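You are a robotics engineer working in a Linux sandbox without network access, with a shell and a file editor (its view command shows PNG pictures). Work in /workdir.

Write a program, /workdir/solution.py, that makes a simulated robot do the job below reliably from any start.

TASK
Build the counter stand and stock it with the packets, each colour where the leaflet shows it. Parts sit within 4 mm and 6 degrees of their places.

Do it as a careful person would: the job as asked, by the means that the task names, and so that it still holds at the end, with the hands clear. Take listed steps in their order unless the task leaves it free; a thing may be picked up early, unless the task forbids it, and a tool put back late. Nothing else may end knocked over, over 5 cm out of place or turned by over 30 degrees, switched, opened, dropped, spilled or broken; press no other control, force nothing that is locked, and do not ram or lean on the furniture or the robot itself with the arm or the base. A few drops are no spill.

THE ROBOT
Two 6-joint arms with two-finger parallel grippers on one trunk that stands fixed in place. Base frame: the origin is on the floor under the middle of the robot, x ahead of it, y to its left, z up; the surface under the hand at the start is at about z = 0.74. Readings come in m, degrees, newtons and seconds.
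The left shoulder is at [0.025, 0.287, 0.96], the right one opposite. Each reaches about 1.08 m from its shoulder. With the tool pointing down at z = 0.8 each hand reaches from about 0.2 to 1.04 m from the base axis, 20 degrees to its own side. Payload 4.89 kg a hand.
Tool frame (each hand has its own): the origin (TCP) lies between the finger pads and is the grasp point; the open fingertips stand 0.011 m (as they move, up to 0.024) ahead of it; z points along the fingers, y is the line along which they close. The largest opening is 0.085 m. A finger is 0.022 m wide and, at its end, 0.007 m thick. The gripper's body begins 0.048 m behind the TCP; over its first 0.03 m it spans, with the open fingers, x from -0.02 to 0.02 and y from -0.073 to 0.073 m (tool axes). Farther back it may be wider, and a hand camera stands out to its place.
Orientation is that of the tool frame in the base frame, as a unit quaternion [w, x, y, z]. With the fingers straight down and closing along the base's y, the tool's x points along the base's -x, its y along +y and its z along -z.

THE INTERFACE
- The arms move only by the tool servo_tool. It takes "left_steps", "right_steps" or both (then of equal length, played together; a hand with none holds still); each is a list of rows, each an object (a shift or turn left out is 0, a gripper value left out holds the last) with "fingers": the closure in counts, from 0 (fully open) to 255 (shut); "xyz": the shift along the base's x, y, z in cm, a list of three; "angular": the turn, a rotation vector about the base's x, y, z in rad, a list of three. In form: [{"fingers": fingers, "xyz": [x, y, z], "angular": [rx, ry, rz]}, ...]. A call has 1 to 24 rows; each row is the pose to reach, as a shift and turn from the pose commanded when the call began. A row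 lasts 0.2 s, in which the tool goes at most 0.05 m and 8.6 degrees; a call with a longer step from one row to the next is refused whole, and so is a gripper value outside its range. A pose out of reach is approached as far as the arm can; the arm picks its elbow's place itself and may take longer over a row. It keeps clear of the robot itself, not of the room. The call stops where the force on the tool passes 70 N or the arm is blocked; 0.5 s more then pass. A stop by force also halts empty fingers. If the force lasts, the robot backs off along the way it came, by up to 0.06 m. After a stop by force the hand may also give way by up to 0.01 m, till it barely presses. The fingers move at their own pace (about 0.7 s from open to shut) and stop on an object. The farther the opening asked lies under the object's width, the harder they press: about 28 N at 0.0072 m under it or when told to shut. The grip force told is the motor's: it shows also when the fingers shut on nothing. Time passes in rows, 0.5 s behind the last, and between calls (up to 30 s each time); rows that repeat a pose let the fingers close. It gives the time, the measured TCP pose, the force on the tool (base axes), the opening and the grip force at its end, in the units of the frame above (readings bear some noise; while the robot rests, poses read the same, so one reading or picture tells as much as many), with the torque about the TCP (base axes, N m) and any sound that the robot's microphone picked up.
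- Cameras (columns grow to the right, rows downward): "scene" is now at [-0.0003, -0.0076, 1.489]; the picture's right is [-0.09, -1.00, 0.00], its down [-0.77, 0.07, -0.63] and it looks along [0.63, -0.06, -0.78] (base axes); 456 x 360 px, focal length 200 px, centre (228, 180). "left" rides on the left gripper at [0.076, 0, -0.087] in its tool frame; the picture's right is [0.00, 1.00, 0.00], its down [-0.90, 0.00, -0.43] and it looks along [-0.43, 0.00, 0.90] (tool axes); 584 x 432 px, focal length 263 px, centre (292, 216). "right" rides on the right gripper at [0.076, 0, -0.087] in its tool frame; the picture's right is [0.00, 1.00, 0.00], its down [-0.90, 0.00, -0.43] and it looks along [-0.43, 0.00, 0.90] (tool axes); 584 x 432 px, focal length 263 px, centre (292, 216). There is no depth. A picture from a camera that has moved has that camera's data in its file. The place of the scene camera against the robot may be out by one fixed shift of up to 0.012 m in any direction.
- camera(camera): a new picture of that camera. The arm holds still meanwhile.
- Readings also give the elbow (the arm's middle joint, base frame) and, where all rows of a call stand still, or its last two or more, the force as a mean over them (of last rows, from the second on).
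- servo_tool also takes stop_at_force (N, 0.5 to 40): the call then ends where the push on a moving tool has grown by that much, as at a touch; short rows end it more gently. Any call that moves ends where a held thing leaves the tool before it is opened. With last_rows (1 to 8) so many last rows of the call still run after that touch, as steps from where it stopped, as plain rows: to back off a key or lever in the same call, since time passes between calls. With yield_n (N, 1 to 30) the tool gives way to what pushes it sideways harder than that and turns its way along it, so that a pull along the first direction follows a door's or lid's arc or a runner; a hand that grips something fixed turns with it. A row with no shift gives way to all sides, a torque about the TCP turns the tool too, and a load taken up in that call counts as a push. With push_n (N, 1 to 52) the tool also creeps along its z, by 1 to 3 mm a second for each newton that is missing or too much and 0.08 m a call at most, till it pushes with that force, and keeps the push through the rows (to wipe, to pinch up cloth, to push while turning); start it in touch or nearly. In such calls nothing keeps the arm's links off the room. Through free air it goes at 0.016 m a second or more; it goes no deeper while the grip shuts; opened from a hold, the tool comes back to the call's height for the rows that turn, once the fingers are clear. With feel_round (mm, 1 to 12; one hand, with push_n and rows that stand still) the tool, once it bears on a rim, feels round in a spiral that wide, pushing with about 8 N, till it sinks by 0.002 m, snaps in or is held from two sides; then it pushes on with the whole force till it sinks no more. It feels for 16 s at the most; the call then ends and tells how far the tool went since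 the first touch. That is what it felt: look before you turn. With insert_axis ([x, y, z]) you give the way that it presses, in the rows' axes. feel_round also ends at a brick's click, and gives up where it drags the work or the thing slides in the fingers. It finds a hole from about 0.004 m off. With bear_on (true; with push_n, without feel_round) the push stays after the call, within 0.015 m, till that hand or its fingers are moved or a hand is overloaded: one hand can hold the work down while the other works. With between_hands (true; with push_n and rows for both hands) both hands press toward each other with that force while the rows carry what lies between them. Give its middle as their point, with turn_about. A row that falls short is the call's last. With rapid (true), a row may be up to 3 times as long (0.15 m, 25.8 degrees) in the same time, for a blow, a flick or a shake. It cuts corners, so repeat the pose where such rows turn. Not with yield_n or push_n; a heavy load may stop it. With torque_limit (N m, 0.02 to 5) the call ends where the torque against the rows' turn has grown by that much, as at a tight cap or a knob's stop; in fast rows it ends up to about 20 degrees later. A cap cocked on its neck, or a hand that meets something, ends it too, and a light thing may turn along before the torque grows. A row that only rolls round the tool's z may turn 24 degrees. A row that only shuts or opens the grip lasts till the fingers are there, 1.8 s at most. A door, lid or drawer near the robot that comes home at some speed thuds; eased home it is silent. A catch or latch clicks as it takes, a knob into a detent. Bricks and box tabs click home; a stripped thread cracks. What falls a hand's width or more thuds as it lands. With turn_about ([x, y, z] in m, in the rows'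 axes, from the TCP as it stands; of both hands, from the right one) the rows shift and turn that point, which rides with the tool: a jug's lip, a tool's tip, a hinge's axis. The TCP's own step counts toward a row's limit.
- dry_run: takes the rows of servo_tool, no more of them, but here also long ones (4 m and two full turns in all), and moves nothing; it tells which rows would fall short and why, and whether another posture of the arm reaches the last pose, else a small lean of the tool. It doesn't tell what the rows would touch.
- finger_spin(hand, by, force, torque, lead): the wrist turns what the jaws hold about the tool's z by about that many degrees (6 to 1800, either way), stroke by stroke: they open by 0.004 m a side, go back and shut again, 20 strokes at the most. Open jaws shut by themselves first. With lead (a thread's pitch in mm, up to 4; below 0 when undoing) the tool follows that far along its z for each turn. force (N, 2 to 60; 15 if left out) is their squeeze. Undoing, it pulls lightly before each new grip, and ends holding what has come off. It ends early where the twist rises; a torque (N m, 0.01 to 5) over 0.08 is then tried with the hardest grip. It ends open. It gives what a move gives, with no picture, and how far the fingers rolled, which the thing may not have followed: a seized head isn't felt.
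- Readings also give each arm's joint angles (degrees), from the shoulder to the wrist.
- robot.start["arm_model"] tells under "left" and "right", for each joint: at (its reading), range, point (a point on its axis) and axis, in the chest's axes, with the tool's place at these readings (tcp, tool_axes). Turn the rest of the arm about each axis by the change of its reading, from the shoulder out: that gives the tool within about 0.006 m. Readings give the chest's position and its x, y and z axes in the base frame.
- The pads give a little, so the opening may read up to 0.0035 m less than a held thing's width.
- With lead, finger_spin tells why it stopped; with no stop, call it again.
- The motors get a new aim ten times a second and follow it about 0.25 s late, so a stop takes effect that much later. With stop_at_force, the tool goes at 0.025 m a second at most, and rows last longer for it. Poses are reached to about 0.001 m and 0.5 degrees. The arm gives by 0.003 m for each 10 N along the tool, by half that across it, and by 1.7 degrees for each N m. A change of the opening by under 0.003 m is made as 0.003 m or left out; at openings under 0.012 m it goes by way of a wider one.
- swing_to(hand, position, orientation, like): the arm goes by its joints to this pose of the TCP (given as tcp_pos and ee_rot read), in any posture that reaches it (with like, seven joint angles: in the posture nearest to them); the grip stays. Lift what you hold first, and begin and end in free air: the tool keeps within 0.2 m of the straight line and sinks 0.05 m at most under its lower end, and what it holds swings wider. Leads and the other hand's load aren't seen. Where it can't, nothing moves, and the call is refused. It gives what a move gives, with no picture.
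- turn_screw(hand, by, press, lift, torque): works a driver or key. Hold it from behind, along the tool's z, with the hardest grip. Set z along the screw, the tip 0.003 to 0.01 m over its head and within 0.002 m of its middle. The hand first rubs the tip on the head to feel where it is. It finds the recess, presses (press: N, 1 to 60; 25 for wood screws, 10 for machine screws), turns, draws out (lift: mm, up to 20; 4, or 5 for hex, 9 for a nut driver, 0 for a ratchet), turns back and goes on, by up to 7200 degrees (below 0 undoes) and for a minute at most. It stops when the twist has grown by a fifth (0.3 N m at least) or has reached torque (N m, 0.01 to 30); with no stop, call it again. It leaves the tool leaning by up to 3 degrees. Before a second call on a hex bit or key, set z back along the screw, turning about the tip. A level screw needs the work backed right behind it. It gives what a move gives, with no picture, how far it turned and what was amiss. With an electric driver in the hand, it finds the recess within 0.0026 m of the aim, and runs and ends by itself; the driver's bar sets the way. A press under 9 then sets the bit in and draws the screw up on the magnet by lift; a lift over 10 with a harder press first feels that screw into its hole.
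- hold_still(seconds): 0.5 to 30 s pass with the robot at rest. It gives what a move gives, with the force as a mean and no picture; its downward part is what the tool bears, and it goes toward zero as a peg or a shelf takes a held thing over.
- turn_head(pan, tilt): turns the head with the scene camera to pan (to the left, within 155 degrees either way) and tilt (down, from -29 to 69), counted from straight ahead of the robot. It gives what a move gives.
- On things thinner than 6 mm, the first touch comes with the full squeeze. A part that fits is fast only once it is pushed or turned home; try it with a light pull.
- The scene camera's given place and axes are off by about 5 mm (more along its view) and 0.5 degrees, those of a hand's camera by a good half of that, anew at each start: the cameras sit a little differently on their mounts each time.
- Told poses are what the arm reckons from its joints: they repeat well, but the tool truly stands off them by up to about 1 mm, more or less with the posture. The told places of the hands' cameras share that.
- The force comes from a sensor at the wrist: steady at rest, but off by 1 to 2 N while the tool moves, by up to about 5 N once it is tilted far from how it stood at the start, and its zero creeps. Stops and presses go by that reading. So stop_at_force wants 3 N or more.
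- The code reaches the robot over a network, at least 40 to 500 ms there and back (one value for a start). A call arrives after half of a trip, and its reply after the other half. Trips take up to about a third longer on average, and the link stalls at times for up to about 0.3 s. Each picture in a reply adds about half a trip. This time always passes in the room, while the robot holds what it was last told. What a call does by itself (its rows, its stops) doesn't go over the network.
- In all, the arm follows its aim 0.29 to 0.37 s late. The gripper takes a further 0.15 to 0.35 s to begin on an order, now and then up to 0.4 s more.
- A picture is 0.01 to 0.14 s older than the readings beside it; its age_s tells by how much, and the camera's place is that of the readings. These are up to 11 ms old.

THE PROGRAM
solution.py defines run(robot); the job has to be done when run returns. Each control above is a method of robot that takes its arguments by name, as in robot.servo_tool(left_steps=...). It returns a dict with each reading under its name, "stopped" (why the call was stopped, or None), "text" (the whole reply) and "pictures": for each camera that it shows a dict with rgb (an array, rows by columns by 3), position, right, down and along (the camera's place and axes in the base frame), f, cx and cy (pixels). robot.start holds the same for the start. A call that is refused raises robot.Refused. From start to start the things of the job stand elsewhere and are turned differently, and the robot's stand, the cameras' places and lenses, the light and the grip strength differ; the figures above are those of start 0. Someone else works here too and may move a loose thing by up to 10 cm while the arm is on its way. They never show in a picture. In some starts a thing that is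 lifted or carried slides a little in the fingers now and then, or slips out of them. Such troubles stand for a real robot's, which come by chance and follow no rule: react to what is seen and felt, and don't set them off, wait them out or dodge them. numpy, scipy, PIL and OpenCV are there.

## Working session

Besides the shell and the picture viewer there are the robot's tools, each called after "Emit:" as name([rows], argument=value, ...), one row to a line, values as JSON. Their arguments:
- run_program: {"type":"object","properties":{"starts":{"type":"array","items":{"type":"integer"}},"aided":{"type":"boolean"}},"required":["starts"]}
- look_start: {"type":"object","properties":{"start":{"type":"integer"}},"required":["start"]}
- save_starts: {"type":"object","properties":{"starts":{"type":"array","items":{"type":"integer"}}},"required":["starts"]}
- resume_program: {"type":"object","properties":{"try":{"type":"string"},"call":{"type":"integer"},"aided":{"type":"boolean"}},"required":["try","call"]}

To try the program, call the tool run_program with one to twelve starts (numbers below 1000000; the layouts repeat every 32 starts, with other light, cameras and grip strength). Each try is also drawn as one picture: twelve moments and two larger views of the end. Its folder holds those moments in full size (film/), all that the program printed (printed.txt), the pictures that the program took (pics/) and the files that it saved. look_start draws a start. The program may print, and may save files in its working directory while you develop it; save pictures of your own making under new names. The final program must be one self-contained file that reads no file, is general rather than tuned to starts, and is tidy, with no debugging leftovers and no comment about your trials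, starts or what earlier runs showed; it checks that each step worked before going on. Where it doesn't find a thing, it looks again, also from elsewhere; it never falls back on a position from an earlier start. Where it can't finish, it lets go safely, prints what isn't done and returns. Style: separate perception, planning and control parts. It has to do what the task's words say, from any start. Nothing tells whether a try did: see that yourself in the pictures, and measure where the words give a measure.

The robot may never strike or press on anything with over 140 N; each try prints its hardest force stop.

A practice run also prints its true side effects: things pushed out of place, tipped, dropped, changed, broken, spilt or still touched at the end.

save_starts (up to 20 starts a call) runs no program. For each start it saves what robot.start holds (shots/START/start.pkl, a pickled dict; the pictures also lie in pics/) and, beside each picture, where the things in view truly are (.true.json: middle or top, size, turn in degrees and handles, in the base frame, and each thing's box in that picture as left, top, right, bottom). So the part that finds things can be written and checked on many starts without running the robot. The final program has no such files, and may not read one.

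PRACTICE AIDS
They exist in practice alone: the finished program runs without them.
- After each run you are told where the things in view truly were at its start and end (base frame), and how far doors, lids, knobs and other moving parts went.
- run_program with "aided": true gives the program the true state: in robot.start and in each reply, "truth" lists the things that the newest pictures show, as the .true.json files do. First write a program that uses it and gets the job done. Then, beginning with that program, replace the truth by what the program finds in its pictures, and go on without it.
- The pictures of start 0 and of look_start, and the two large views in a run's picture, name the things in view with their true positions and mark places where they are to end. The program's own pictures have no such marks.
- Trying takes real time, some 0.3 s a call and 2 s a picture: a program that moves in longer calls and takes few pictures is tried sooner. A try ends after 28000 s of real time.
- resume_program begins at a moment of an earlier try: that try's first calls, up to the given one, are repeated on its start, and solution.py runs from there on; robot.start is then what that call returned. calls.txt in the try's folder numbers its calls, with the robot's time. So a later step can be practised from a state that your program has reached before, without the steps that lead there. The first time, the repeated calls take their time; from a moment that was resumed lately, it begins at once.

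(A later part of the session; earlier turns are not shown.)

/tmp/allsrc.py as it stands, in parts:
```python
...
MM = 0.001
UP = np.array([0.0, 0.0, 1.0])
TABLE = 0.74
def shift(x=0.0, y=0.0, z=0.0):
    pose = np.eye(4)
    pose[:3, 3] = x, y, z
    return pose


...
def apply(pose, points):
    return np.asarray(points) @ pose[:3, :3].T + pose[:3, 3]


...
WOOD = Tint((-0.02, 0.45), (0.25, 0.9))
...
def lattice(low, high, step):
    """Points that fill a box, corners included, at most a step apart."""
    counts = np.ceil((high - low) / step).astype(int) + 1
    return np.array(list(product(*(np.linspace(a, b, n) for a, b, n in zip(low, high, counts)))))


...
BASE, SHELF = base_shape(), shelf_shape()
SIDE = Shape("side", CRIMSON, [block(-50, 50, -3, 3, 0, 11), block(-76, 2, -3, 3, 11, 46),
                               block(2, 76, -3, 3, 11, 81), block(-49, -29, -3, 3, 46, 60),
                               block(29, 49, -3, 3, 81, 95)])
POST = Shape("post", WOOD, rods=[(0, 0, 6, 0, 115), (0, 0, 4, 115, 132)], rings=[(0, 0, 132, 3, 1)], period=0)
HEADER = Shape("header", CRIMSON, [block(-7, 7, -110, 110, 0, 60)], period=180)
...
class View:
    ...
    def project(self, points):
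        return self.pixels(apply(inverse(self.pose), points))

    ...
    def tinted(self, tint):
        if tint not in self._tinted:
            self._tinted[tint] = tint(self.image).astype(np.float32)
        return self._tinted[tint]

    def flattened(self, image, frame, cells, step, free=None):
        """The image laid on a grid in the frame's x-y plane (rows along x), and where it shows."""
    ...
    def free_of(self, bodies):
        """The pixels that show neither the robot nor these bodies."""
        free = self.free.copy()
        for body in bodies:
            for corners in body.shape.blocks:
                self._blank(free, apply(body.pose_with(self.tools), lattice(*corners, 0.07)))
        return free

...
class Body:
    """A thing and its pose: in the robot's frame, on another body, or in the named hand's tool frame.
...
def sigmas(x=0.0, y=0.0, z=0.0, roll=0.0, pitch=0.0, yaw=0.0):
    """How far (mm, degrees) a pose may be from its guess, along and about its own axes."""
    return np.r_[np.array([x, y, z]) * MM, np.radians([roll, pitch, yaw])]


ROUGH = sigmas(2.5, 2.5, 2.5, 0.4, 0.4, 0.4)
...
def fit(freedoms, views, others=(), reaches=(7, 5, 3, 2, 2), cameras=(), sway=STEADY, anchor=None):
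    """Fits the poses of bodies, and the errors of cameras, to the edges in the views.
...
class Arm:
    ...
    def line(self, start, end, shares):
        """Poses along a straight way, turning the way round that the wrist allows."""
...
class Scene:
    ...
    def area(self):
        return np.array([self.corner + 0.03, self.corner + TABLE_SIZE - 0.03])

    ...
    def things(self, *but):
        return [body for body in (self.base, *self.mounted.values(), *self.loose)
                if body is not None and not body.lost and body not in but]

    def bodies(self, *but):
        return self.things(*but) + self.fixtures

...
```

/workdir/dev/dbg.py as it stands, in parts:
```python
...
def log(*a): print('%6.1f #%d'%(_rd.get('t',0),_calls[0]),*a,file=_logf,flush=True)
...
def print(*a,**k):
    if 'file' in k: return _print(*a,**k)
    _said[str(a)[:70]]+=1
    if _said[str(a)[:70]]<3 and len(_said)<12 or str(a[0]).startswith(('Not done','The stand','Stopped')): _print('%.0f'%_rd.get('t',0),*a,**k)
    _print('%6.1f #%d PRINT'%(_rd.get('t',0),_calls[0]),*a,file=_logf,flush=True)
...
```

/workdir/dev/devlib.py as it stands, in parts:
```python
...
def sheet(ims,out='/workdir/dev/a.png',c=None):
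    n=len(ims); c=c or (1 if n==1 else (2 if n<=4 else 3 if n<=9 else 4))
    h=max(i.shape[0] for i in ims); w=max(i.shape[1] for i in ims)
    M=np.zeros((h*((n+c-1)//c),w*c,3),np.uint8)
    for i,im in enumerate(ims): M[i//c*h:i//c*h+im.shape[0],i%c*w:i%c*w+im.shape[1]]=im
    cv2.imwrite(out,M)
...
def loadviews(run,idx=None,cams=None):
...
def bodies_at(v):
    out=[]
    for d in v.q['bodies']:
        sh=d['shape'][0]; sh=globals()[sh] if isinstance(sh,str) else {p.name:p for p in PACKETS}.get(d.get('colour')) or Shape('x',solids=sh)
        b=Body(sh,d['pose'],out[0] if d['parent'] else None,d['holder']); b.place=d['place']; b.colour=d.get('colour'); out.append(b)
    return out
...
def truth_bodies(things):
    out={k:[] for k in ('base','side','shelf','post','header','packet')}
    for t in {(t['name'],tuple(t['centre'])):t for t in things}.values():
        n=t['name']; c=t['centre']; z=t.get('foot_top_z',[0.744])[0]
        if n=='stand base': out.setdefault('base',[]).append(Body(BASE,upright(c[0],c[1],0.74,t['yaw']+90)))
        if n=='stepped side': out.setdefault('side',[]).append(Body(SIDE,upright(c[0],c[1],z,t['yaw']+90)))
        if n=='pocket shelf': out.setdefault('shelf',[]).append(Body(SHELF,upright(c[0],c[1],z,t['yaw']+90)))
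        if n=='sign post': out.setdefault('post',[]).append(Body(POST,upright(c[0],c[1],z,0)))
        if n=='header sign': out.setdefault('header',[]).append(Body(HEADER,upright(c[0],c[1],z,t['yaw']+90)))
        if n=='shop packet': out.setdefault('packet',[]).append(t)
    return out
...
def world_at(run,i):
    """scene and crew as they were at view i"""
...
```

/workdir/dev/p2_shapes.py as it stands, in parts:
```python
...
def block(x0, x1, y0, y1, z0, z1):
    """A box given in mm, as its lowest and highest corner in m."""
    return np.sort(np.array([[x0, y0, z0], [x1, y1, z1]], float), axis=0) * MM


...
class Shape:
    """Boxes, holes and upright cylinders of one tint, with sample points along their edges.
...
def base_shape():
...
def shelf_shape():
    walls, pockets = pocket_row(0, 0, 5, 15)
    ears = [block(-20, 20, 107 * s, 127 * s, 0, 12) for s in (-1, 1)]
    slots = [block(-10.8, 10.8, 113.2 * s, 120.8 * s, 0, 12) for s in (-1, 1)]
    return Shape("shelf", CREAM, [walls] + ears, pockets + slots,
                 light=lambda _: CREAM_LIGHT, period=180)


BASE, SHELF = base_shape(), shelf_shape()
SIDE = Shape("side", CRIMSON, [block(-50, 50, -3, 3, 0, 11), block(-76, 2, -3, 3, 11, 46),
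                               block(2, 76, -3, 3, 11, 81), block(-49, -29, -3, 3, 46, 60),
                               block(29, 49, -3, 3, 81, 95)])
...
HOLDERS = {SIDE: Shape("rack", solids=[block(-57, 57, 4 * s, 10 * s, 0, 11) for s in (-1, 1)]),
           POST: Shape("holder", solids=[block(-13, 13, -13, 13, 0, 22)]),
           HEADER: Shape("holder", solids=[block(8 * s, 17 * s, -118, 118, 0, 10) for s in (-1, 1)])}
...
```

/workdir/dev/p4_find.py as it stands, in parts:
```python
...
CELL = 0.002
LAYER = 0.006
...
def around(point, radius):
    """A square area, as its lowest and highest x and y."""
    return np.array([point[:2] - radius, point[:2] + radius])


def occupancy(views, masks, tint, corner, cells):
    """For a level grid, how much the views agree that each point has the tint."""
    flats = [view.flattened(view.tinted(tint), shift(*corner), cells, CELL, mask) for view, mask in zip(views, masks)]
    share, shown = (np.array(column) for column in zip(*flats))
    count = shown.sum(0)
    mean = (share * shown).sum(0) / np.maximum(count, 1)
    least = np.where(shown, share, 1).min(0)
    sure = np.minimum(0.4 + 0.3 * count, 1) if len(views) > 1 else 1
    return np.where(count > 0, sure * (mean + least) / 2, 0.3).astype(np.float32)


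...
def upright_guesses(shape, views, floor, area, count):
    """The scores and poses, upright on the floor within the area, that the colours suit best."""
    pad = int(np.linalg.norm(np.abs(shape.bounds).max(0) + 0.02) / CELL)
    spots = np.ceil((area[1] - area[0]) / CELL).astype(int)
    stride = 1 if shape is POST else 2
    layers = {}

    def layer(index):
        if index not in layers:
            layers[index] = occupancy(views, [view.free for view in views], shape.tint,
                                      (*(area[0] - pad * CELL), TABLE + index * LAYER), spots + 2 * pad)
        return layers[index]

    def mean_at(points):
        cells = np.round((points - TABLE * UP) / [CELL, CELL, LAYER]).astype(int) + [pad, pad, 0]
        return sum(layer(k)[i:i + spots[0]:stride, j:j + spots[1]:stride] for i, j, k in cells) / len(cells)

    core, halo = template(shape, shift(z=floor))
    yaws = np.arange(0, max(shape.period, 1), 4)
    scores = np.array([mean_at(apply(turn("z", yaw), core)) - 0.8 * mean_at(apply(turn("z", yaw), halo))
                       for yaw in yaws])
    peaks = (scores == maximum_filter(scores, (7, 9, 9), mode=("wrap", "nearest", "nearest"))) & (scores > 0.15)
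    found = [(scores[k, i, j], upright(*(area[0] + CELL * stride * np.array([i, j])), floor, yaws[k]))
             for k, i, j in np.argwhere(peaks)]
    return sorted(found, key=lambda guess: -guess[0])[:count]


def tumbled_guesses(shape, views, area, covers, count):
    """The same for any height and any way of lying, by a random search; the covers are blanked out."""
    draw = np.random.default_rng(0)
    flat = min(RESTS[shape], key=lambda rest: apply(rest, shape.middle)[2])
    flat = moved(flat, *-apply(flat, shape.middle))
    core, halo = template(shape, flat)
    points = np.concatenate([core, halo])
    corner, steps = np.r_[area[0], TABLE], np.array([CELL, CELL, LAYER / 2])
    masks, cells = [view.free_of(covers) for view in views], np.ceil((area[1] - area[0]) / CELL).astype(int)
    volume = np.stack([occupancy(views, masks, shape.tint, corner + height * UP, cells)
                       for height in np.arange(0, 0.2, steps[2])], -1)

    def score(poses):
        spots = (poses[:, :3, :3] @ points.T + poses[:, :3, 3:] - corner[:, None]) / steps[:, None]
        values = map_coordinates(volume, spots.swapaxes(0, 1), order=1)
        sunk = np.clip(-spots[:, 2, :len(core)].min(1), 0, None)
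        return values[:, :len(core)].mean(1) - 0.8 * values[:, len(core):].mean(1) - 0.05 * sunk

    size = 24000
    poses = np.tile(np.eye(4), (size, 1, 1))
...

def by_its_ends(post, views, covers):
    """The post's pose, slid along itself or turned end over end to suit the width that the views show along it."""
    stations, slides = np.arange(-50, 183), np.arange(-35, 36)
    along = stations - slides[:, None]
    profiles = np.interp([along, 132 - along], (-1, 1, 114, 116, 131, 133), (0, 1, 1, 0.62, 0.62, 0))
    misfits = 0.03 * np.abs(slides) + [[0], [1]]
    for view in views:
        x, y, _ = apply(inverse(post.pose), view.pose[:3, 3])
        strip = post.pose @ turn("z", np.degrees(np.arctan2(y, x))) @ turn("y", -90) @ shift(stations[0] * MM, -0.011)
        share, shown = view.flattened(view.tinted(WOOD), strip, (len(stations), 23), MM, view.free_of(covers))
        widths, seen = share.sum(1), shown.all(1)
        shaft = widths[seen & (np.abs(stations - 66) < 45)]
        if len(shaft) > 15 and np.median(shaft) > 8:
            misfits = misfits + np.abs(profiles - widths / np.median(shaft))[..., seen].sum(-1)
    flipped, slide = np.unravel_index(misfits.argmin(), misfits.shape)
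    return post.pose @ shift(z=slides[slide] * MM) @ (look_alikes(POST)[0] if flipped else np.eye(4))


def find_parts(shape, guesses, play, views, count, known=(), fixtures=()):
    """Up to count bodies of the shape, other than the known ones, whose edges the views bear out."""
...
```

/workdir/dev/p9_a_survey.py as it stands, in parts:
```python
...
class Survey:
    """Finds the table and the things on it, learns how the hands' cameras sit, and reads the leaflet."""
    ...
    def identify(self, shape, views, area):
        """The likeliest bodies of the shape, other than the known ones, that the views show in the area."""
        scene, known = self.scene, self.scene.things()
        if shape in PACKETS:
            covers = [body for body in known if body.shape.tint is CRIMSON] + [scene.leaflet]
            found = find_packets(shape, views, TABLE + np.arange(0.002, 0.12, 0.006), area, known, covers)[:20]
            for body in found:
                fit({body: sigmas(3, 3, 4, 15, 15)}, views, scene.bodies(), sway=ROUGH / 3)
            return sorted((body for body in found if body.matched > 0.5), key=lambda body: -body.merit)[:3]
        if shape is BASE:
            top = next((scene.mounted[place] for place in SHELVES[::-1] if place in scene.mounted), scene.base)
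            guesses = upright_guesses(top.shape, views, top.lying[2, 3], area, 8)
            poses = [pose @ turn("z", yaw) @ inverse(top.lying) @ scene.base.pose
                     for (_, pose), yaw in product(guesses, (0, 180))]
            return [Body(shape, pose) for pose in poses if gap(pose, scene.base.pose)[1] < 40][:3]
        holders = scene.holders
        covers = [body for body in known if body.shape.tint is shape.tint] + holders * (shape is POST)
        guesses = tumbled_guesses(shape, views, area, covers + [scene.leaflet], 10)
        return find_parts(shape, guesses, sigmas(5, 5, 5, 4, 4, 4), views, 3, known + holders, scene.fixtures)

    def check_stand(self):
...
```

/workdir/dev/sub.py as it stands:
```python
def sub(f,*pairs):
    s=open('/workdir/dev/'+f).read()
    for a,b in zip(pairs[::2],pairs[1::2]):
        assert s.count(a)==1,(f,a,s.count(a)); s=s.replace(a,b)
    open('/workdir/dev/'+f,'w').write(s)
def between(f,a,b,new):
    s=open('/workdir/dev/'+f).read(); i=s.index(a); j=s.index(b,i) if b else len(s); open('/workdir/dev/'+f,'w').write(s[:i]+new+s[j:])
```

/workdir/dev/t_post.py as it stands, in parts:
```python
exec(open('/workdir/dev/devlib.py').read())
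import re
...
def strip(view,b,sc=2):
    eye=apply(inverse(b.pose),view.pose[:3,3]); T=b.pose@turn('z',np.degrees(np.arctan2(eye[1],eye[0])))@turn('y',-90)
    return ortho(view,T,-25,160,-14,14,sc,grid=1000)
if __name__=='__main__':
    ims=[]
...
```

View /workdir/dev/a.png

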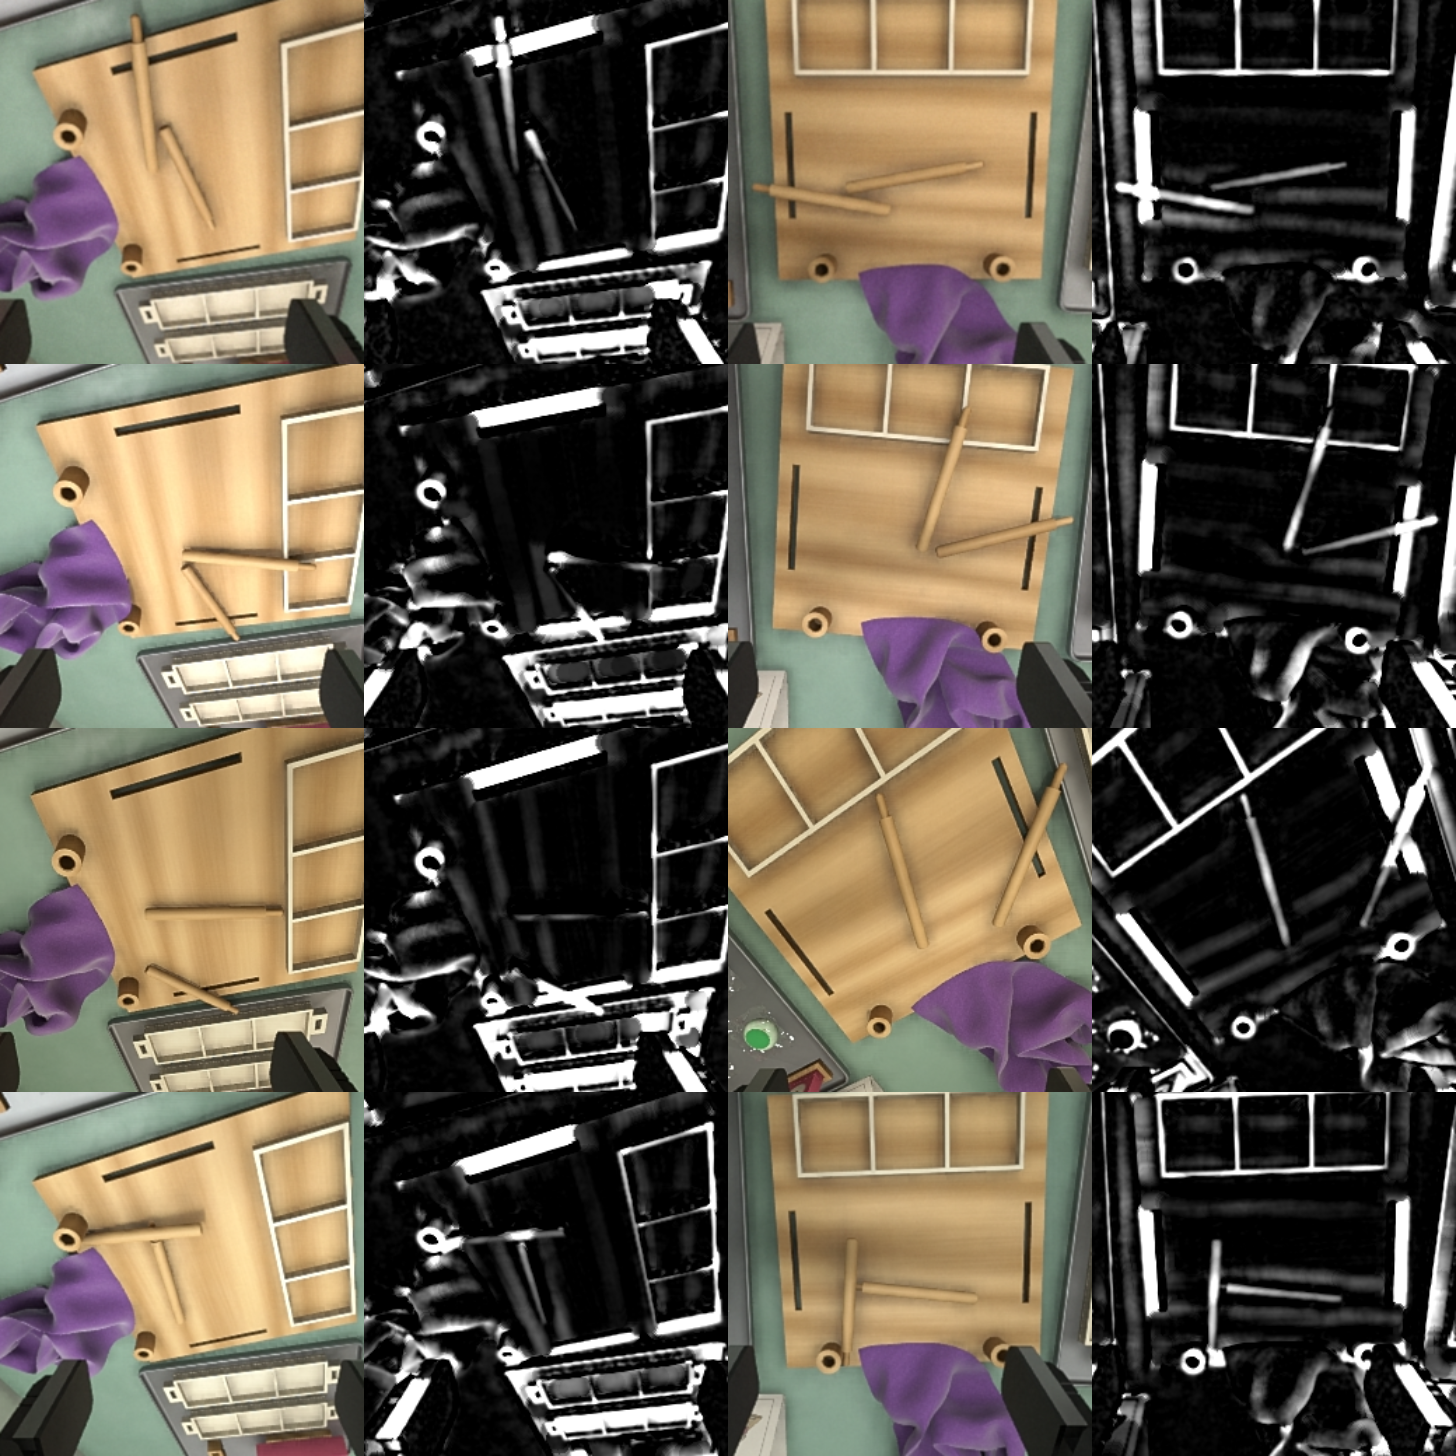

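```bash
cd /workdir/dev; cat t_post.py | head -30; cat > t.py <<'E'
exec(open('/workdir/dev/sub.py').read())
sub('p4_find.py','''def occupancy(views, masks, tint, corner, cells):
    """For a level grid, how much the views agree that each point has the tint."""
    flats = [view.flattened(view.tinted(tint), shift(*corner), cells, CELL, mask) for view, mask in zip(views, masks)]
''','''def evidence(view, shape, known=()):
    """How well each pixel suits a further body of the shape, and which pixels count.

    Known things of its colour are blanked out; but before the base a post still shows as a narrow bright strip.
    """
    alike = [body for body in known if body.shape.tint in (shape.tint, None)]
    share, base = view.tinted(shape.tint), [body for body in alike if body.shape is BASE]
    if base:
        ridges = cv2.morphologyEx(np.log(view.image[..., 0] + 6), cv2.MORPH_TOPHAT, np.ones((15, 15)))
        share = share * np.clip(ridges / 0.12, view.free_of(base), 1)
    return share, view.free_of([body for body in alike if body not in base])


def occupancy(views, signs, corner, cells):
    """For a level grid, how much the evidence of the views agrees that each point belongs to a body."""
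    flats = [view.flattened(share, shift(*corner), cells, CELL, mask) for view, (share, mask) in zip(views, signs)]
''','''    layers = {}

    def layer(index):
        if index not in layers:
            layers[index] = occupancy(views, [view.free for view in views], shape.tint,
                                      (*(area[0] - pad * CELL), TABLE + index * LAYER), spots + 2 * pad)
        return layers[index]
''','''    signs = [evidence(view, shape) for view in views]

    @cache
    def layer(index):
        return occupancy(views, signs, (*(area[0] - pad * CELL), TABLE + index * LAYER), spots + 2 * pad)
''','''def tumbled_guesses(shape, views, area, covers, count):
    """The same for any height and any way of lying, by a random search; the covers are blanked out."""
''','''def relief(bodies, corner, cells):
    """For a level grid, about how high the bodies rise over the table."""
    points = np.concatenate([apply(body.lying, lattice(*corners, 0.02)) for body in bodies
                             for corners in body.shape.blocks]) - corner
    spots = np.round(points[:, :2] / CELL).astype(int)
    inside, heights = ((spots >= 0) & (spots < cells)).all(1), np.zeros(cells)
    np.maximum.at(heights, tuple(spots[inside].T), points[inside, 2])
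    return maximum_filter(heights, 15)


def tumbled_guesses(shape, views, area, known, count):
    """The same for any way of lying on the table or on the known bodies, by a random search."""
''','''    masks, cells = [view.free_of(covers) for view in views], np.ceil((area[1] - area[0]) / CELL).astype(int)
    volume = np.stack([occupancy(views, masks, shape.tint, corner + height * UP, cells)
                       for height in np.arange(0, 0.2, steps[2])], -1)
''','''    signs, cells = [evidence(view, shape, known) for view in views], np.ceil((area[1] - area[0]) / CELL).astype(int)
    volume = np.stack([occupancy(views, signs, corner + height * UP, cells)
                       for height in np.arange(0, 0.2, steps[2])], -1)
    ground = relief(known, corner, cells) / steps[2]
''','''        sunk = np.clip(-spots[:, 2, :len(core)].min(1), 0, None)
        return values[:, :len(core)].mean(1) - 0.8 * values[:, len(core):].mean(1) - 0.05 * sunk
''','''        x, y, z = spots[:, :, :len(core)].swapaxes(0, 1)
        afloat = (z - map_coordinates(ground, (x, y), order=0)).min(1) - 10
        amiss = np.maximum(-z.min(1), 0) + np.maximum(afloat, 0)
        return values[:, :len(core)].mean(1) - 0.8 * values[:, len(core):].mean(1) - 0.05 * amiss
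''','''def by_its_ends(post, views, covers):''','''def by_its_ends(post, views, known):''',
'''        share, shown = view.flattened(view.tinted(WOOD), strip, (len(stations), 23), MM, view.free_of(covers))
''','''        image, mask = evidence(view, POST, known)
        share, shown = view.flattened(image, strip, (len(stations), 23), MM, mask)
''')
sub('p9_a_survey.py','''        holders = scene.holders
        covers = [body for body in known if body.shape.tint is shape.tint] + holders * (shape is POST)
        guesses = tumbled_guesses(shape, views, area, covers + [scene.leaflet], 10)
        return find_parts(shape, guesses, sigmas(5, 5, 5, 4, 4, 4), views, 3, known + holders, scene.fixtures)
''','''        guesses = tumbled_guesses(shape, views, area, known + scene.holders * (shape is POST) + [scene.leaflet], 10)
        return find_parts(shape, guesses, sigmas(5, 5, 5, 4, 4, 4), views, 3, known + scene.holders, scene.fixtures)
''')
E
python3 t.py; cat > t_seek.py <<'E'
exec(open('/workdir/dev/devlib.py').read())
import re
def cases(pat,what='post'):
    for d in sorted(glob.glob('/workdir/runs/%s/log.txt'%pat)):
        run=d.split('/')[3].replace('_start',':'); L=open(d).read().split('\n'); seen=set()
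        for i,l in enumerate(L):
            m=re.search(r'find %s \[([\d, ]+)\]'%what,l)
            if m and any('SEEK' in x for x in L[max(0,i-20):i]) and len(m[1].split(','))<=4: yield run,eval(m[1]+',')
            if run.startswith('029') and 'DROP' in l:
                idx=[int(x.split('view')[1].split()[0]) for x in L[i:] if ' view ' in x][:4]; yield run,idx
TN={'post':'sign post','side':'stepped side','shelf':'pocket shelf','header':'header sign'}
if __name__=='__main__':
  what=sys.argv[1]; shape={'post':POST,'side':SIDE,'shelf':SHELF,'header':HEADER}[what]; ims=[]
  for pat in sys.argv[2:]:
    done=set()
    for run,idx in cases(pat,what):
        scene,crew,v=world_at(run,idx[-1]); V,_=loadviews(run,idx); views=list(V.values())
        T={tuple(t['centre']):t for v in views for t in v.truth or [] if t['name']==TN[what]}
        known=[b for b in scene.things() if b.shape is shape]
        T=[t for t in T.values() if all(np.linalg.norm(b.centre-t['centre'])>.012 for b in known)]
        key=(run,str([t['centre'] for t in T]),len(scene.mounted))
        if key in done: continue
        done.add(key)
        c=np.array(T[-1]['centre']) if T else scene.base.centre
        t0=time.time(); F=Survey(crew).identify(shape,views,np.clip(around(c+[.04,.03,0],.27),*scene.area))
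        print(run,idx[0],len(scene.mounted),[(t['centre'],t['tilt']) for t in T],'->',[('%.0f'%(1000*min([np.linalg.norm(b.centre-t['centre']) for t in T] or [9])),'%.2f'%b.matched) for b in F],'%.1fs'%(time.time()-t0),flush=True)
E
(python3 t_seek.py post '029*' '027*' > /tmp/o1.txt 2>&1 & python3 t_seek.py post '02[0-5]*' > /tmp/o2.txt 2>&1; wait); cat /tmp/o1.txt /tmp/o2.txt
```

```text
exec(open('/workdir/dev/devlib.py').read())
import re
def cases():
    out=[]
    for d in sorted(glob.glob('/workdir/runs/0[23]*_start*')):
        if not os.path.exists(d+'/log.txt'): continue
        run=d.split('/')[-1].replace('_start',':'); L=open(d+'/log.txt').read()
        for m in re.finditer(r'EXAMINE post\n(?:(?!EXAMINE).)*?wide \[([\d, ]+)\] \S+ post  \(([^)]*)\) by \S*[^\n]* m ([\d.]+)',L,re.S):
            lean=float(m[2].split()[-1]); idx=eval('['+m[1]+']')
            if lean>30 and float(m[3])>.5 and len(idx)>1: out.append((run,idx,np.array(m[2].split()[:3],float)*MM))
    seen=set(); res=[]
    for c in out:
        k=(c[0],*np.round(c[2]/.15).astype(int))
        if k not in seen: seen.add(k); res.append(c)
    return res
def load(run,idx,at):
    V,_=loadviews(run,idx); views=[V[i] for i in idx]; B=bodies_at(views[0])
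    P=[b for b in B if b.shape is POST]
    if not P: return None
    b=min(P,key=lambda b:np.linalg.norm(b.lying[:3,3]-at)); return views,b,[x for x in B if x is not b]
def strip(view,b,sc=2):
    eye=apply(inverse(b.pose),view.pose[:3,3]); T=b.pose@turn('z',np.degrees(np.arctan2(eye[1],eye[0])))@turn('y',-90)
    return ortho(view,T,-25,160,-14,14,sc,grid=1000)
if __name__=='__main__':
    ims=[]
    for k,c in enumerate(cases()):
        r=load(*c)
        if r is None: continue
        views,b,others=r; fit_widely(b,sigmas(4,4,3,1.5,1.5,1.5),views,others); m0=b.matched
        b=right_way_round(b,sigmas(4,4,4,1,1,1),views,others)
029:160 14 0 [([0.692, -0.111, 0.76], 90)] -> [('131', '0.84'), ('117', '0.78')] 2.3s
029:160 21 0 [([0.709, -0.201, 0.76], 90), ([0.688, -0.111, 0.76], 90)] -> [('4', '0.73'), ('26', '0.56')] 2.3s
029:161 14 0 [([0.678, 0.004, 0.76], 90)] -> [('196', '0.78')] 2.2s
029:161 21 0 [([0.791, -0.01, 0.761], 90), ([0.678, 0.004, 0.76], 90)] -> [('3', '0.78'), ('212', '0.74')] 2.1s
029:162 14 0 [([0.746, -0.029, 0.76], 90)] -> [('41', '0.75'), ('16', '0.66')] 2.2s
029:162 21 0 [([0.697, -0.09, 0.767], 84), ([0.746, -0.029, 0.76], 90)] -> [('14', '0.77')] 1.9s
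029:163 14 0 [([0.802, 0.097, 0.76], 90)] -> [('2', '0.78'), ('275', '0.78'), ('258', '0.75')] 1.9s
029:163 21 0 [([0.766, -0.006, 0.76], 90), ([0.802, 0.097, 0.76], 90)] -> [('3', '0.76'), ('259', '0.64'), ('18', '0.77')] 2.0s
029:164 14 0 [([0.662, -0.064, 0.76], 90)] -> [('133', '0.74')] 1.9s
029:164 21 0 [([0.685, -0.127, 0.767], 98), ([0.673, -0.065, 0.76], 90)] -> [('79', '0.84'), ('2', '0.70'), ('19', '0.70')] 2.2s
027:106 61 4 [([0.718, -0.238, 0.758], 99)] -> [('5', '0.87'), ('95', '0.69'), ('84', '0.53')] 2.2s
027:106 96 5 [([0.727, 0.178, 0.75], 90)] -> [('1', '0.96'), ('228', '0.85'), ('260', '0.76')] 2.1s
027:107 55 4 [([0.838, -0.373, 0.757], 80)] -> [('9', '0.63'), ('18', '0.69'), ('85', '0.59')] 1.7s
027:108 55 4 [([0.836, -0.143, 0.76], 90)] -> [('205', '0.64'), ('245', '0.84'), ('199', '0.60')] 2.0s
027:108 93 3 [([0.836, -0.143, 0.76], 90)] -> [('187', '0.76'), ('207', '0.78'), ('230', '0.88')] 2.0s
027:108 113 2 [([0.836, -0.143, 0.76], 90)] -> [('184', '0.76'), ('179', '0.81'), ('214', '0.76')] 2.2s
027:110 55 4 [([0.766, -0.226, 0.778], 123)] -> [('127', '0.52'), ('280', '0.71')] 2.2s
027:110 108 3 [([0.766, -0.226, 0.778], 123)] -> [('6', '0.86'), ('28', '0.66')] 2.4s
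027:110 131 2 [([0.766, -0.226, 0.778], 123)] -> [('4', '0.81'), ('219', '0.79'), ('27', '0.65')] 2.2s
027:110 182 5 [([0.803, -0.073, 0.748], 88)] -> [('2', '0.78')] 2.3s
027:111 55 4 [([0.767, 0.107, 0.772], 70)] -> [('316', '0.80'), ('305', '0.76'), ('289', '0.71')] 1.9s
027:111 111 3 [([0.767, 0.107, 0.772], 70)] -> [('255', '0.77'), ('285', '0.77'), ('283', '0.72')] 1.8s
027:111 140 2 [([0.767, 0.107, 0.772], 70)] -> [('308', '0.90'), ('297', '0.75'), ('313', '0.72')] 1.7s
027:112 57 4 [([0.72, -0.354, 0.756], 97)] -> [('13', '0.88'), ('5', '0.82'), ('23', '0.80')] 1.6s
020:75 65 5 [([0.756, 0.033, 0.75], 90)] -> [('1', '0.99'), ('19', '0.85'), ('234', '0.68')] 2.5s
021:85 90 4 [([0.686, 0.183, 0.75], 90)] -> [('9', '0.78'), ('119', '0.74'), ('111', '0.67')] 2.5s
021:96 87 5 [([0.747, 0.159, 0.75], 90)] -> [('4', '1.00'), ('221', '0.85'), ('222', '0.73')] 2.2s
021:98 57 4 [([0.779, -0.152, 0.76], 90)] -> [('222', '0.83'), ('221', '0.94'), ('198', '0.66')] 2.4s
021:99 79 4 [([0.945, 0.116, 0.747], 90)] -> [('4', '0.72'), ('13', '0.63'), ('12', '0.65')] 2.3s
022:101 71 5 [([0.71, 0.397, 0.81], 0)] -> [('8', '0.92'), ('177', '0.75'), ('160', '0.77')] 1.7s
022:102 94 4 [([0.808, 0.205, 0.75], 90), ([0.89, 0.238, 0.81], 0)] -> [('3', '0.97'), ('4', '0.96'), ('111', '0.70')] 2.0s
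022:102 109 4 [([0.808, 0.202, 0.75], 90), ([0.89, 0.238, 0.81], 0)] -> [('1', '0.98'), ('5', '0.92'), ('19', '0.81')] 2.1s
022:102 131 5 [([0.89, 0.238, 0.81], 0)] -> [('6', '0.96'), ('265', '0.87'), ('174', '0.80')] 2.1s
025:104 55 4 [([0.912, 0.186, 0.76], 87)] -> [('4', '0.88'), ('13', '0.84'), ('7', '0.86')] 2.1s
025:104 89 5 [([0.909, 0.312, 0.75], 90)] -> [('3', '0.99'), ('205', '0.75'), ('313', '0.66')] 2.3s
025:105 57 4 [([0.917, -0.082, 0.754], 98)] -> [('20', '0.85'), ('5', '0.81'), ('41', '0.82')] 2.1s
025:105 92 5 [([0.861, 0.049, 0.75], 90)] -> [('1', '0.99'), ('193', '0.74')] 2.0s
025:106 61 4 [([0.765, 0.059, 0.753], 97)] -> [('6', '0.73'), ('257', '0.76'), ('7', '0.79')] 1.8s
025:106 89 5 [([0.744, 0.192, 0.75], 90)] -> [('2', '0.95'), ('230', '0.81'), ('202', '0.72')] 1.9s
025:107 81 4 [([0.814, -0.05, 0.757], 83)] -> [('2', '0.88'), ('18', '0.69'), ('7', '0.80')] 1.9s
025:107 107 5 [([0.768, -0.016, 0.755], 85)] -> [('12', '0.87'), ('219', '0.63'), ('223', '0.64')] 2.2s
025:108 55 4 [([0.838, 0.015, 0.76], 90)] -> [('283', '0.89'), ('276', '0.78'), ('261', '0.75')] 2.1s
025:108 106 3 [([0.838, 0.015, 0.76], 90)] -> [('267', '0.72'), ('273', '0.88'), ('280', '0.86')] 2.0s
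025:108 121 2 [([0.838, 0.015, 0.76], 90)] -> [('274', '0.86'), ('272', '0.89'), ('286', '0.89')] 2.2s
025:109 55 4 [([0.801, 0.025, 0.754], 99)] -> [('12', '0.85'), ('6', '0.84'), ('15', '0.86')] 2.2s
025:109 92 5 [([0.783, 0.17, 0.75], 90)] -> [('1', '1.00'), ('214', '0.82'), ('241', '0.61')] 1.9s
```

```bash
cd /workdir/dev; cat > t_ev.py <<'E'
exec(open('/workdir/dev/devlib.py').read())
ims=[]
for spec in sys.argv[1:]:
    run,i=spec.split('/'); i=int(i); idx=list(range(i,i+4))
    scene,crew,v=world_at(run,idx[-1]); V,_=loadviews(run,idx); views=list(V.values())
    t=[t for v in views for t in v.truth if 'post' in t['name'] and t['tilt']>20][0]
    known=scene.things()+scene.holders+[scene.leaflet]
    G=tumbled_guesses(POST,views,np.clip(around(np.array(t['centre'])+[.04,.03,0],.27),*scene.area),known,10)
    print([(round(float(s),2),int(1000*np.linalg.norm(apply(p,POST.middle)-t['centre']))) for s,p in G])
    for v in views[::2]+views[3:]:
        s,m=evidence(v,POST,known); im=np.dstack([s*255]*3); im[m==0]=(60,0,0); im=np.ascontiguousarray(im.astype(np.uint8))
        for k,(sc,p) in enumerate(G[:5]):
            a,b=v.project(apply(p,[[0,0,0],[0,0,.132]])).astype(int); cv2.line(im,tuple(a.tolist()),tuple(b.tolist()),(0,0,255),1)
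        cv2.circle(im,tuple(v.project(np.array(t['centre'])).astype(int).tolist()),12,(0,255,0),1)
        ims.append(cv2.resize(im[::-1,::-1],None,fx=.85,fy=.85))
sheet(ims,c=3)
E
python3 t_ev.py 027:108/113 027:111/140 029:161/14
```

```text
[(0.98, 181), (0.92, 166), (0.91, 203), (0.83, 213), (0.79, 209), (0.76, 164), (0.75, 187), (0.73, 189), (0.69, 227), (0.68, 242)]
[(0.9, 292), (0.88, 280), (0.88, 312), (0.87, 281), (0.87, 318), (0.86, 295), (0.86, 283), (0.86, 306), (0.86, 307), (0.85, 269)]
[(0.94, 199), (0.93, 199), (0.92, 59), (0.91, 205), (0.86, 191), (0.84, 215), (0.84, 59), (0.83, 57), (0.83, 201), (0.83, 199)]
```

View /workdir/dev/a.png

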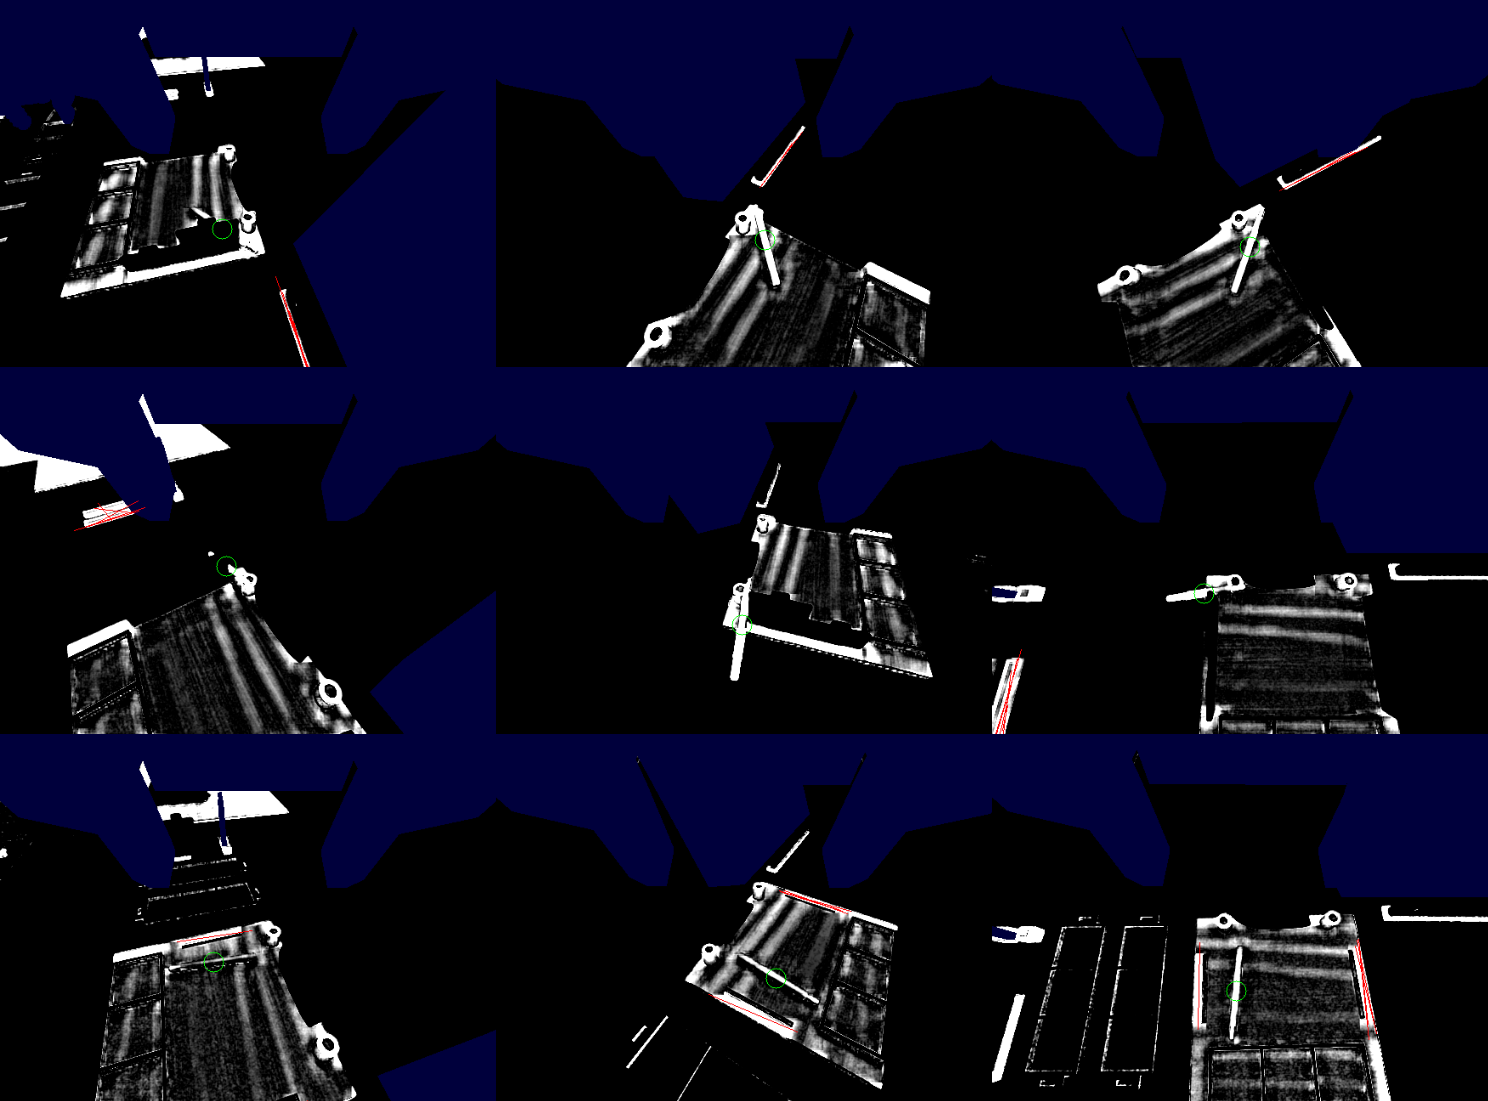

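```bash
cd /workdir/dev; cat > t.py <<'E'
exec(open('/workdir/dev/sub.py').read())
sub('devlib.py',"or Shape('x',solids=sh)","or next((h for h in HOLDERS.values() if h.blocks.shape==np.shape(sh) and np.allclose(h.blocks,sh)),None) or Shape('x',solids=sh)")
sub('p2_shapes.py','''BASE, SHELF = base_shape(), shelf_shape()
''','''BASE, SHELF = base_shape(), shelf_shape()
BASE_RIMS = Shape("rims", solids=[block(-135, 135, 116 * s, 134 * s, 0, 13) for s in (-1, 1)])
''')
between('p4_find.py','    alike = [body for body in known if body.shape.tint in','def occupancy','''    share, covers = view.tinted(shape.tint), [body for body in known if body.shape.tint in (shape.tint, None)]
    for base in [body for body in covers if body.shape is BASE]:
        ridges = cv2.morphologyEx(np.log(view.image[..., 0] + 6), cv2.MORPH_TOPHAT, np.ones((15, 15)))
        share = share * np.clip(ridges / 0.15, view.free_of([base]), 1)
        covers[covers.index(base)] = Body(BASE_RIMS, base.pose)
    return share, view.free_of(covers)


''')
E
python3 t.py; (python3 t_seek.py post '029*' '027*' > /tmp/o1.txt 2>&1 & python3 t_seek.py post '02[0-5]*' > /tmp/o2.txt 2>&1; wait); cat /tmp/o1.txt /tmp/o2.txt | sed "s/'//g; s/\[(\[.*)\] ->/->/"
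```

```text
029:160 14 0 -> [] 1.7s
029:160 21 0 -> [(12, 0.70), (15, 0.62)] 1.6s
029:161 14 0 -> [] 1.5s
029:161 21 0 -> [(2, 0.77), (16, 0.77)] 1.5s
029:162 14 0 -> [(12, 0.76)] 1.8s
029:162 21 0 -> [(25, 0.66), (6, 0.73)] 1.9s
029:163 14 0 -> [(1, 0.77), (20, 0.72)] 1.7s
029:163 21 0 -> [(5, 0.81), (17, 0.63)] 1.8s
029:164 14 0 -> [(51, 0.70), (3, 0.73)] 1.9s
029:164 21 0 -> [(2, 0.71)] 1.7s
027:106 61 4 -> [(4, 0.86), (21, 0.82), (12, 0.74)] 1.8s
027:106 96 5 -> [(2, 0.89), (19, 0.76), (28, 0.71)] 2.0s
027:107 55 4 -> [(7, 0.78), (13, 0.76), (18, 0.64)] 1.6s
027:108 55 4 -> [] 1.7s
027:108 93 3 -> [] 1.3s
027:108 113 2 -> [] 1.3s
027:110 55 4 -> [] 1.4s
027:110 108 3 -> [(4, 0.81), (15, 0.75), (31, 0.63)] 1.6s
027:110 131 2 -> [(5, 0.81), (36, 0.61)] 1.6s
027:110 182 5 -> [(2, 0.76), (4, 0.78)] 1.7s
027:111 55 4 -> [] 1.6s
027:111 111 3 -> [(9, 0.84), (18, 0.70)] 1.8s
027:111 140 2 -> [(12, 0.82), (10, 0.84)] 1.8s
027:112 57 4 -> [(10, 0.90), (4, 0.91), (16, 0.85)] 1.7s
020:75 65 5 -> [(2, 0.99), (20, 0.72), (27, 0.63)] 1.8s
021:85 90 4 -> [(0, 0.85), (21, 0.69), (368, 0.62)] 1.5s
021:96 87 5 -> [(3, 0.96), (22, 0.82), (27, 0.82)] 1.8s
021:98 57 4 -> [] 1.7s
021:99 79 4 -> [(2, 0.77), (8, 0.73), (23, 0.68)] 1.5s
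022:101 71 5 -> [(3, 0.95)] 1.3s
022:102 94 4 -> [(1, 0.97), (3, 0.89), (3, 0.98)] 1.5s
022:102 109 4 -> [(3, 0.99), (19, 0.78), (19, 0.81)] 1.4s
022:102 131 5 -> [(3, 0.96)] 1.3s
025:104 55 4 -> [(2, 0.92), (16, 0.82), (24, 0.65)] 1.4s
025:104 89 5 -> [(2, 1.00), (21, 0.82), (19, 0.70)] 1.6s
025:105 57 4 -> [(12, 0.90), (18, 0.81), (8, 0.79)] 1.6s
025:105 92 5 -> [(2, 0.99), (18, 0.87), (342, 0.59)] 1.5s
025:106 61 4 -> [(11, 0.80), (26, 0.64), (3, 0.71)] 1.7s
025:106 89 5 -> [(2, 0.95), (28, 0.62), (32, 0.69)] 1.9s
025:107 81 4 -> [(1, 0.87), (25, 0.78), (6, 0.79)] 1.6s
025:107 107 5 -> [(12, 0.85), (29, 0.81), (18, 0.80)] 1.7s
025:108 55 4 -> [] 1.5s
025:108 106 3 -> [] 1.7s
025:108 121 2 -> [] 1.5s
025:109 55 4 -> [(10, 0.88), (11, 0.76), (28, 0.68)] 1.8s
025:109 92 5 -> [(2, 1.00), (293, 0.69), (321, 0.56)] 1.7s
```

```bash
cd /workdir/dev; cat > t.py <<'E'
exec(open('/workdir/dev/devlib.py').read())
for spec in '029:160/14 029:161/14 027:108/113 029:164/14 027:111/55 027:108/55 027:108/93 021:98/57 025:108/55 027:110/55'.split():
    run,i=spec.split('/'); i=int(i); idx=list(range(i,i+4))
    scene,crew,v=world_at(run,idx[-1]); V,_=loadviews(run,idx); views=list(V.values())
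    t=[t for v in views for t in v.truth if 'post' in t['name'] and t['tilt']>20][0]
    known=scene.things()+scene.holders+[scene.leaflet]
    G=tumbled_guesses(POST,views,np.clip(around(np.array(t['centre'])+[.04,.03,0],.27),*scene.area),known,10)
    o=[]
    for s,p in G[:7]:
        b=Body(POST,p); fit({b:sigmas(5,5,5,4,4,4)},views,scene.bodies(),sway=ROUGH)
        o.append('%.2f+%.2f/%d:%d'%(s,b.matched,b.seen,1000*np.linalg.norm(b.centre-t['centre'])))
    print(spec,*o)
E
python3 t.py
```

```text
029:160/14 0.57+0.84/280:5 0.52+0.21/202:108 0.49+0.60/315:70 0.48+0.37/320:105 0.48+0.35/238:119 0.47+0.51/286:91 0.47+0.60/282:47
029:161/14 0.56+0.59/341:16 0.53+0.42/263:174 0.51+0.72/365:19 0.49+0.56/352:55 0.49+0.46/231:177 0.49+0.33/213:175 0.49+0.40/230:100
027:108/113 0.63+0.43/7:216 0.62+0.35/207:150 0.60+0.69/248:9 0.59+0.51/147:41 0.58+0.65/301:32 0.57+0.70/10:47 0.55+0.59/320:14
029:164/14 0.84+0.83/364:2 0.78+0.77/362:20 0.76+0.70/354:19 0.66+0.70/360:51 0.66+0.63/358:40 0.62+0.37/197:111 0.61+0.80/219:34
027:111/55 0.53+0.46/26:263 0.52+0.27/66:304 0.51+0.52/56:305 0.48+0.54/59:293 0.47+0.40/63:298 0.47+0.68/47:290 0.47+0.43/98:305
027:108/55 0.54+0.00/0:216 0.50+0.48/50:215 0.49+0.50/26:204 0.47+0.63/41:222 0.46+0.39/122:202 0.42+0.00/0:238 0.41+0.35/132:182
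027:108/93 0.63+1.00/2:223 0.62+0.41/197:38 0.60+0.33/3:212 0.59+0.33/144:157 0.58+0.64/22:35 0.57+0.66/285:42 0.56+0.79/38:214
021:98/57 0.59+0.48/276:77 0.54+0.33/284:70 0.51+0.24/135:133 0.49+0.38/149:93 0.49+0.40/198:73 0.47+0.35/293:85 0.46+0.37/140:75
025:108/55 0.59+0.40/206:55 0.55+0.57/150:167 0.55+0.39/183:154 0.46+0.35/212:57 0.46+0.39/236:53 0.44+0.34/68:310 0.43+0.41/225:161
027:110/55 0.63+0.37/43:245 0.62+0.50/42:257 0.60+0.43/84:236 0.60+0.46/50:248 0.57+0.32/62:258 0.56+0.28/40:239 0.56+0.27/86:233
```

```bash
cd /workdir/dev; cat > t.py <<'E'
exec(open('/workdir/dev/devlib.py').read())
def mk(K,S,F):
  def evidence(view, shape, known=()):
    share, covers = view.tinted(shape.tint), [body for body in known if body.shape.tint in (shape.tint, None)]
    for base in [body for body in covers if body.shape is BASE]:
        g=np.log(view.image[..., 0] + 6)
        if F==0: ridges = cv2.morphologyEx(g, cv2.MORPH_TOPHAT, np.ones((K, K)))
        else: ridges = cv2.GaussianBlur(g,(0,0),1)-cv2.GaussianBlur(cv2.erode(g,np.ones((3,3))),(0,0),K/4); ridges=np.minimum(ridges,cv2.morphologyEx(g, cv2.MORPH_TOPHAT, np.ones((K, K)))+.03)-.02
        share = share * np.clip(ridges / S, view.free_of([base]), 1)
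        covers[covers.index(base)] = Body(BASE_RIMS, base.pose)
    return share, view.free_of(covers)
  return evidence
D=[]
for spec in '029:160/14 029:161/14 027:108/113 029:164/14 029:162/14 029:163/21 027:108/93 021:98/57 025:108/55'.split():
    run,i=spec.split('/'); i=int(i); idx=list(range(i,i+4))
    scene,crew,v=world_at(run,idx[-1]); V,_=loadviews(run,idx); D.append((scene,list(V.values())))
for par in eval(sys.argv[1]):
  evidence=mk(*par); out=[]
  for scene,views in D:
    T=[t for v in views for t in v.truth if 'post' in t['name'] and t['tilt']>20]
    known=scene.things()+scene.holders+[scene.leaflet]
    G=tumbled_guesses(POST,views,np.clip(around(np.array(T[0]['centre'])+[.04,.03,0],.27),*scene.area),known,10)
    good=[0];bad=[0]
    for s,p in G:
        b=Body(POST,p); fit({b:sigmas(5,5,5,4,4,4)},views,scene.bodies(),sway=ROUGH)
        d=min(np.linalg.norm(b.centre-t['centre']) for t in T)
        if b.seen>40 and (d<.025 or d>.07): (good if d<.025 else bad).append(s+b.matched)
    out.append('%.2f/%.2f'%(max(good),max(bad)))
  print(par,*out,flush=True)
E
(python3 t.py "[(15,.15,0),(11,.1,0),(11,.07,0),(13,.1,0)]" > /tmp/o1.txt 2>&1 & python3 t.py "[(9,.07,0),(9,.05,0),(13,.1,1),(11,.07,1)]" > /tmp/o2.txt 2>&1; wait); cat /tmp/o1.txt /tmp/o2.txt
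```

```text
(15, 0.15, 0) 1.41/1.09 1.22/0.95 1.28/0.96 1.67/0.99 1.45/1.06 1.64/0.00 0.00/0.92 0.00/1.07 0.00/1.12
(11, 0.1, 0) 1.47/1.09 1.32/0.94 1.31/0.90 1.67/0.97 1.57/1.07 1.63/0.00 1.36/0.88 0.00/0.87 0.00/0.92
(11, 0.07, 0) 1.60/1.25 1.42/1.26 1.28/0.00 1.76/1.34 1.63/0.00 1.62/0.00 0.00/1.35 0.00/0.90 0.00/0.98
(13, 0.1, 0) 1.43/1.20 1.27/1.21 1.31/0.98 1.69/1.26 1.53/1.12 1.68/1.07 0.00/0.87 0.00/0.94 0.00/1.05
(9, 0.07, 0) 1.68/0.90 1.45/0.88 1.31/1.11 1.74/0.00 1.56/0.00 1.64/0.00 1.26/0.00 0.00/0.94 0.00/1.04
(9, 0.05, 0) 1.72/1.22 1.48/1.34 1.29/1.27 1.64/0.00 1.69/1.07 1.64/0.00 1.31/1.21 0.00/0.88 0.00/1.15
(13, 0.1, 1) 1.59/1.02 1.52/1.00 1.27/0.85 1.79/0.00 1.61/0.96 1.58/0.00 1.23/0.79 0.00/0.98 0.00/1.04
(11, 0.07, 1) 1.65/1.00 1.49/1.02 1.34/0.81 1.79/0.98 1.63/1.01 1.62/1.02 1.26/0.00 0.00/0.94 0.00/0.96
```

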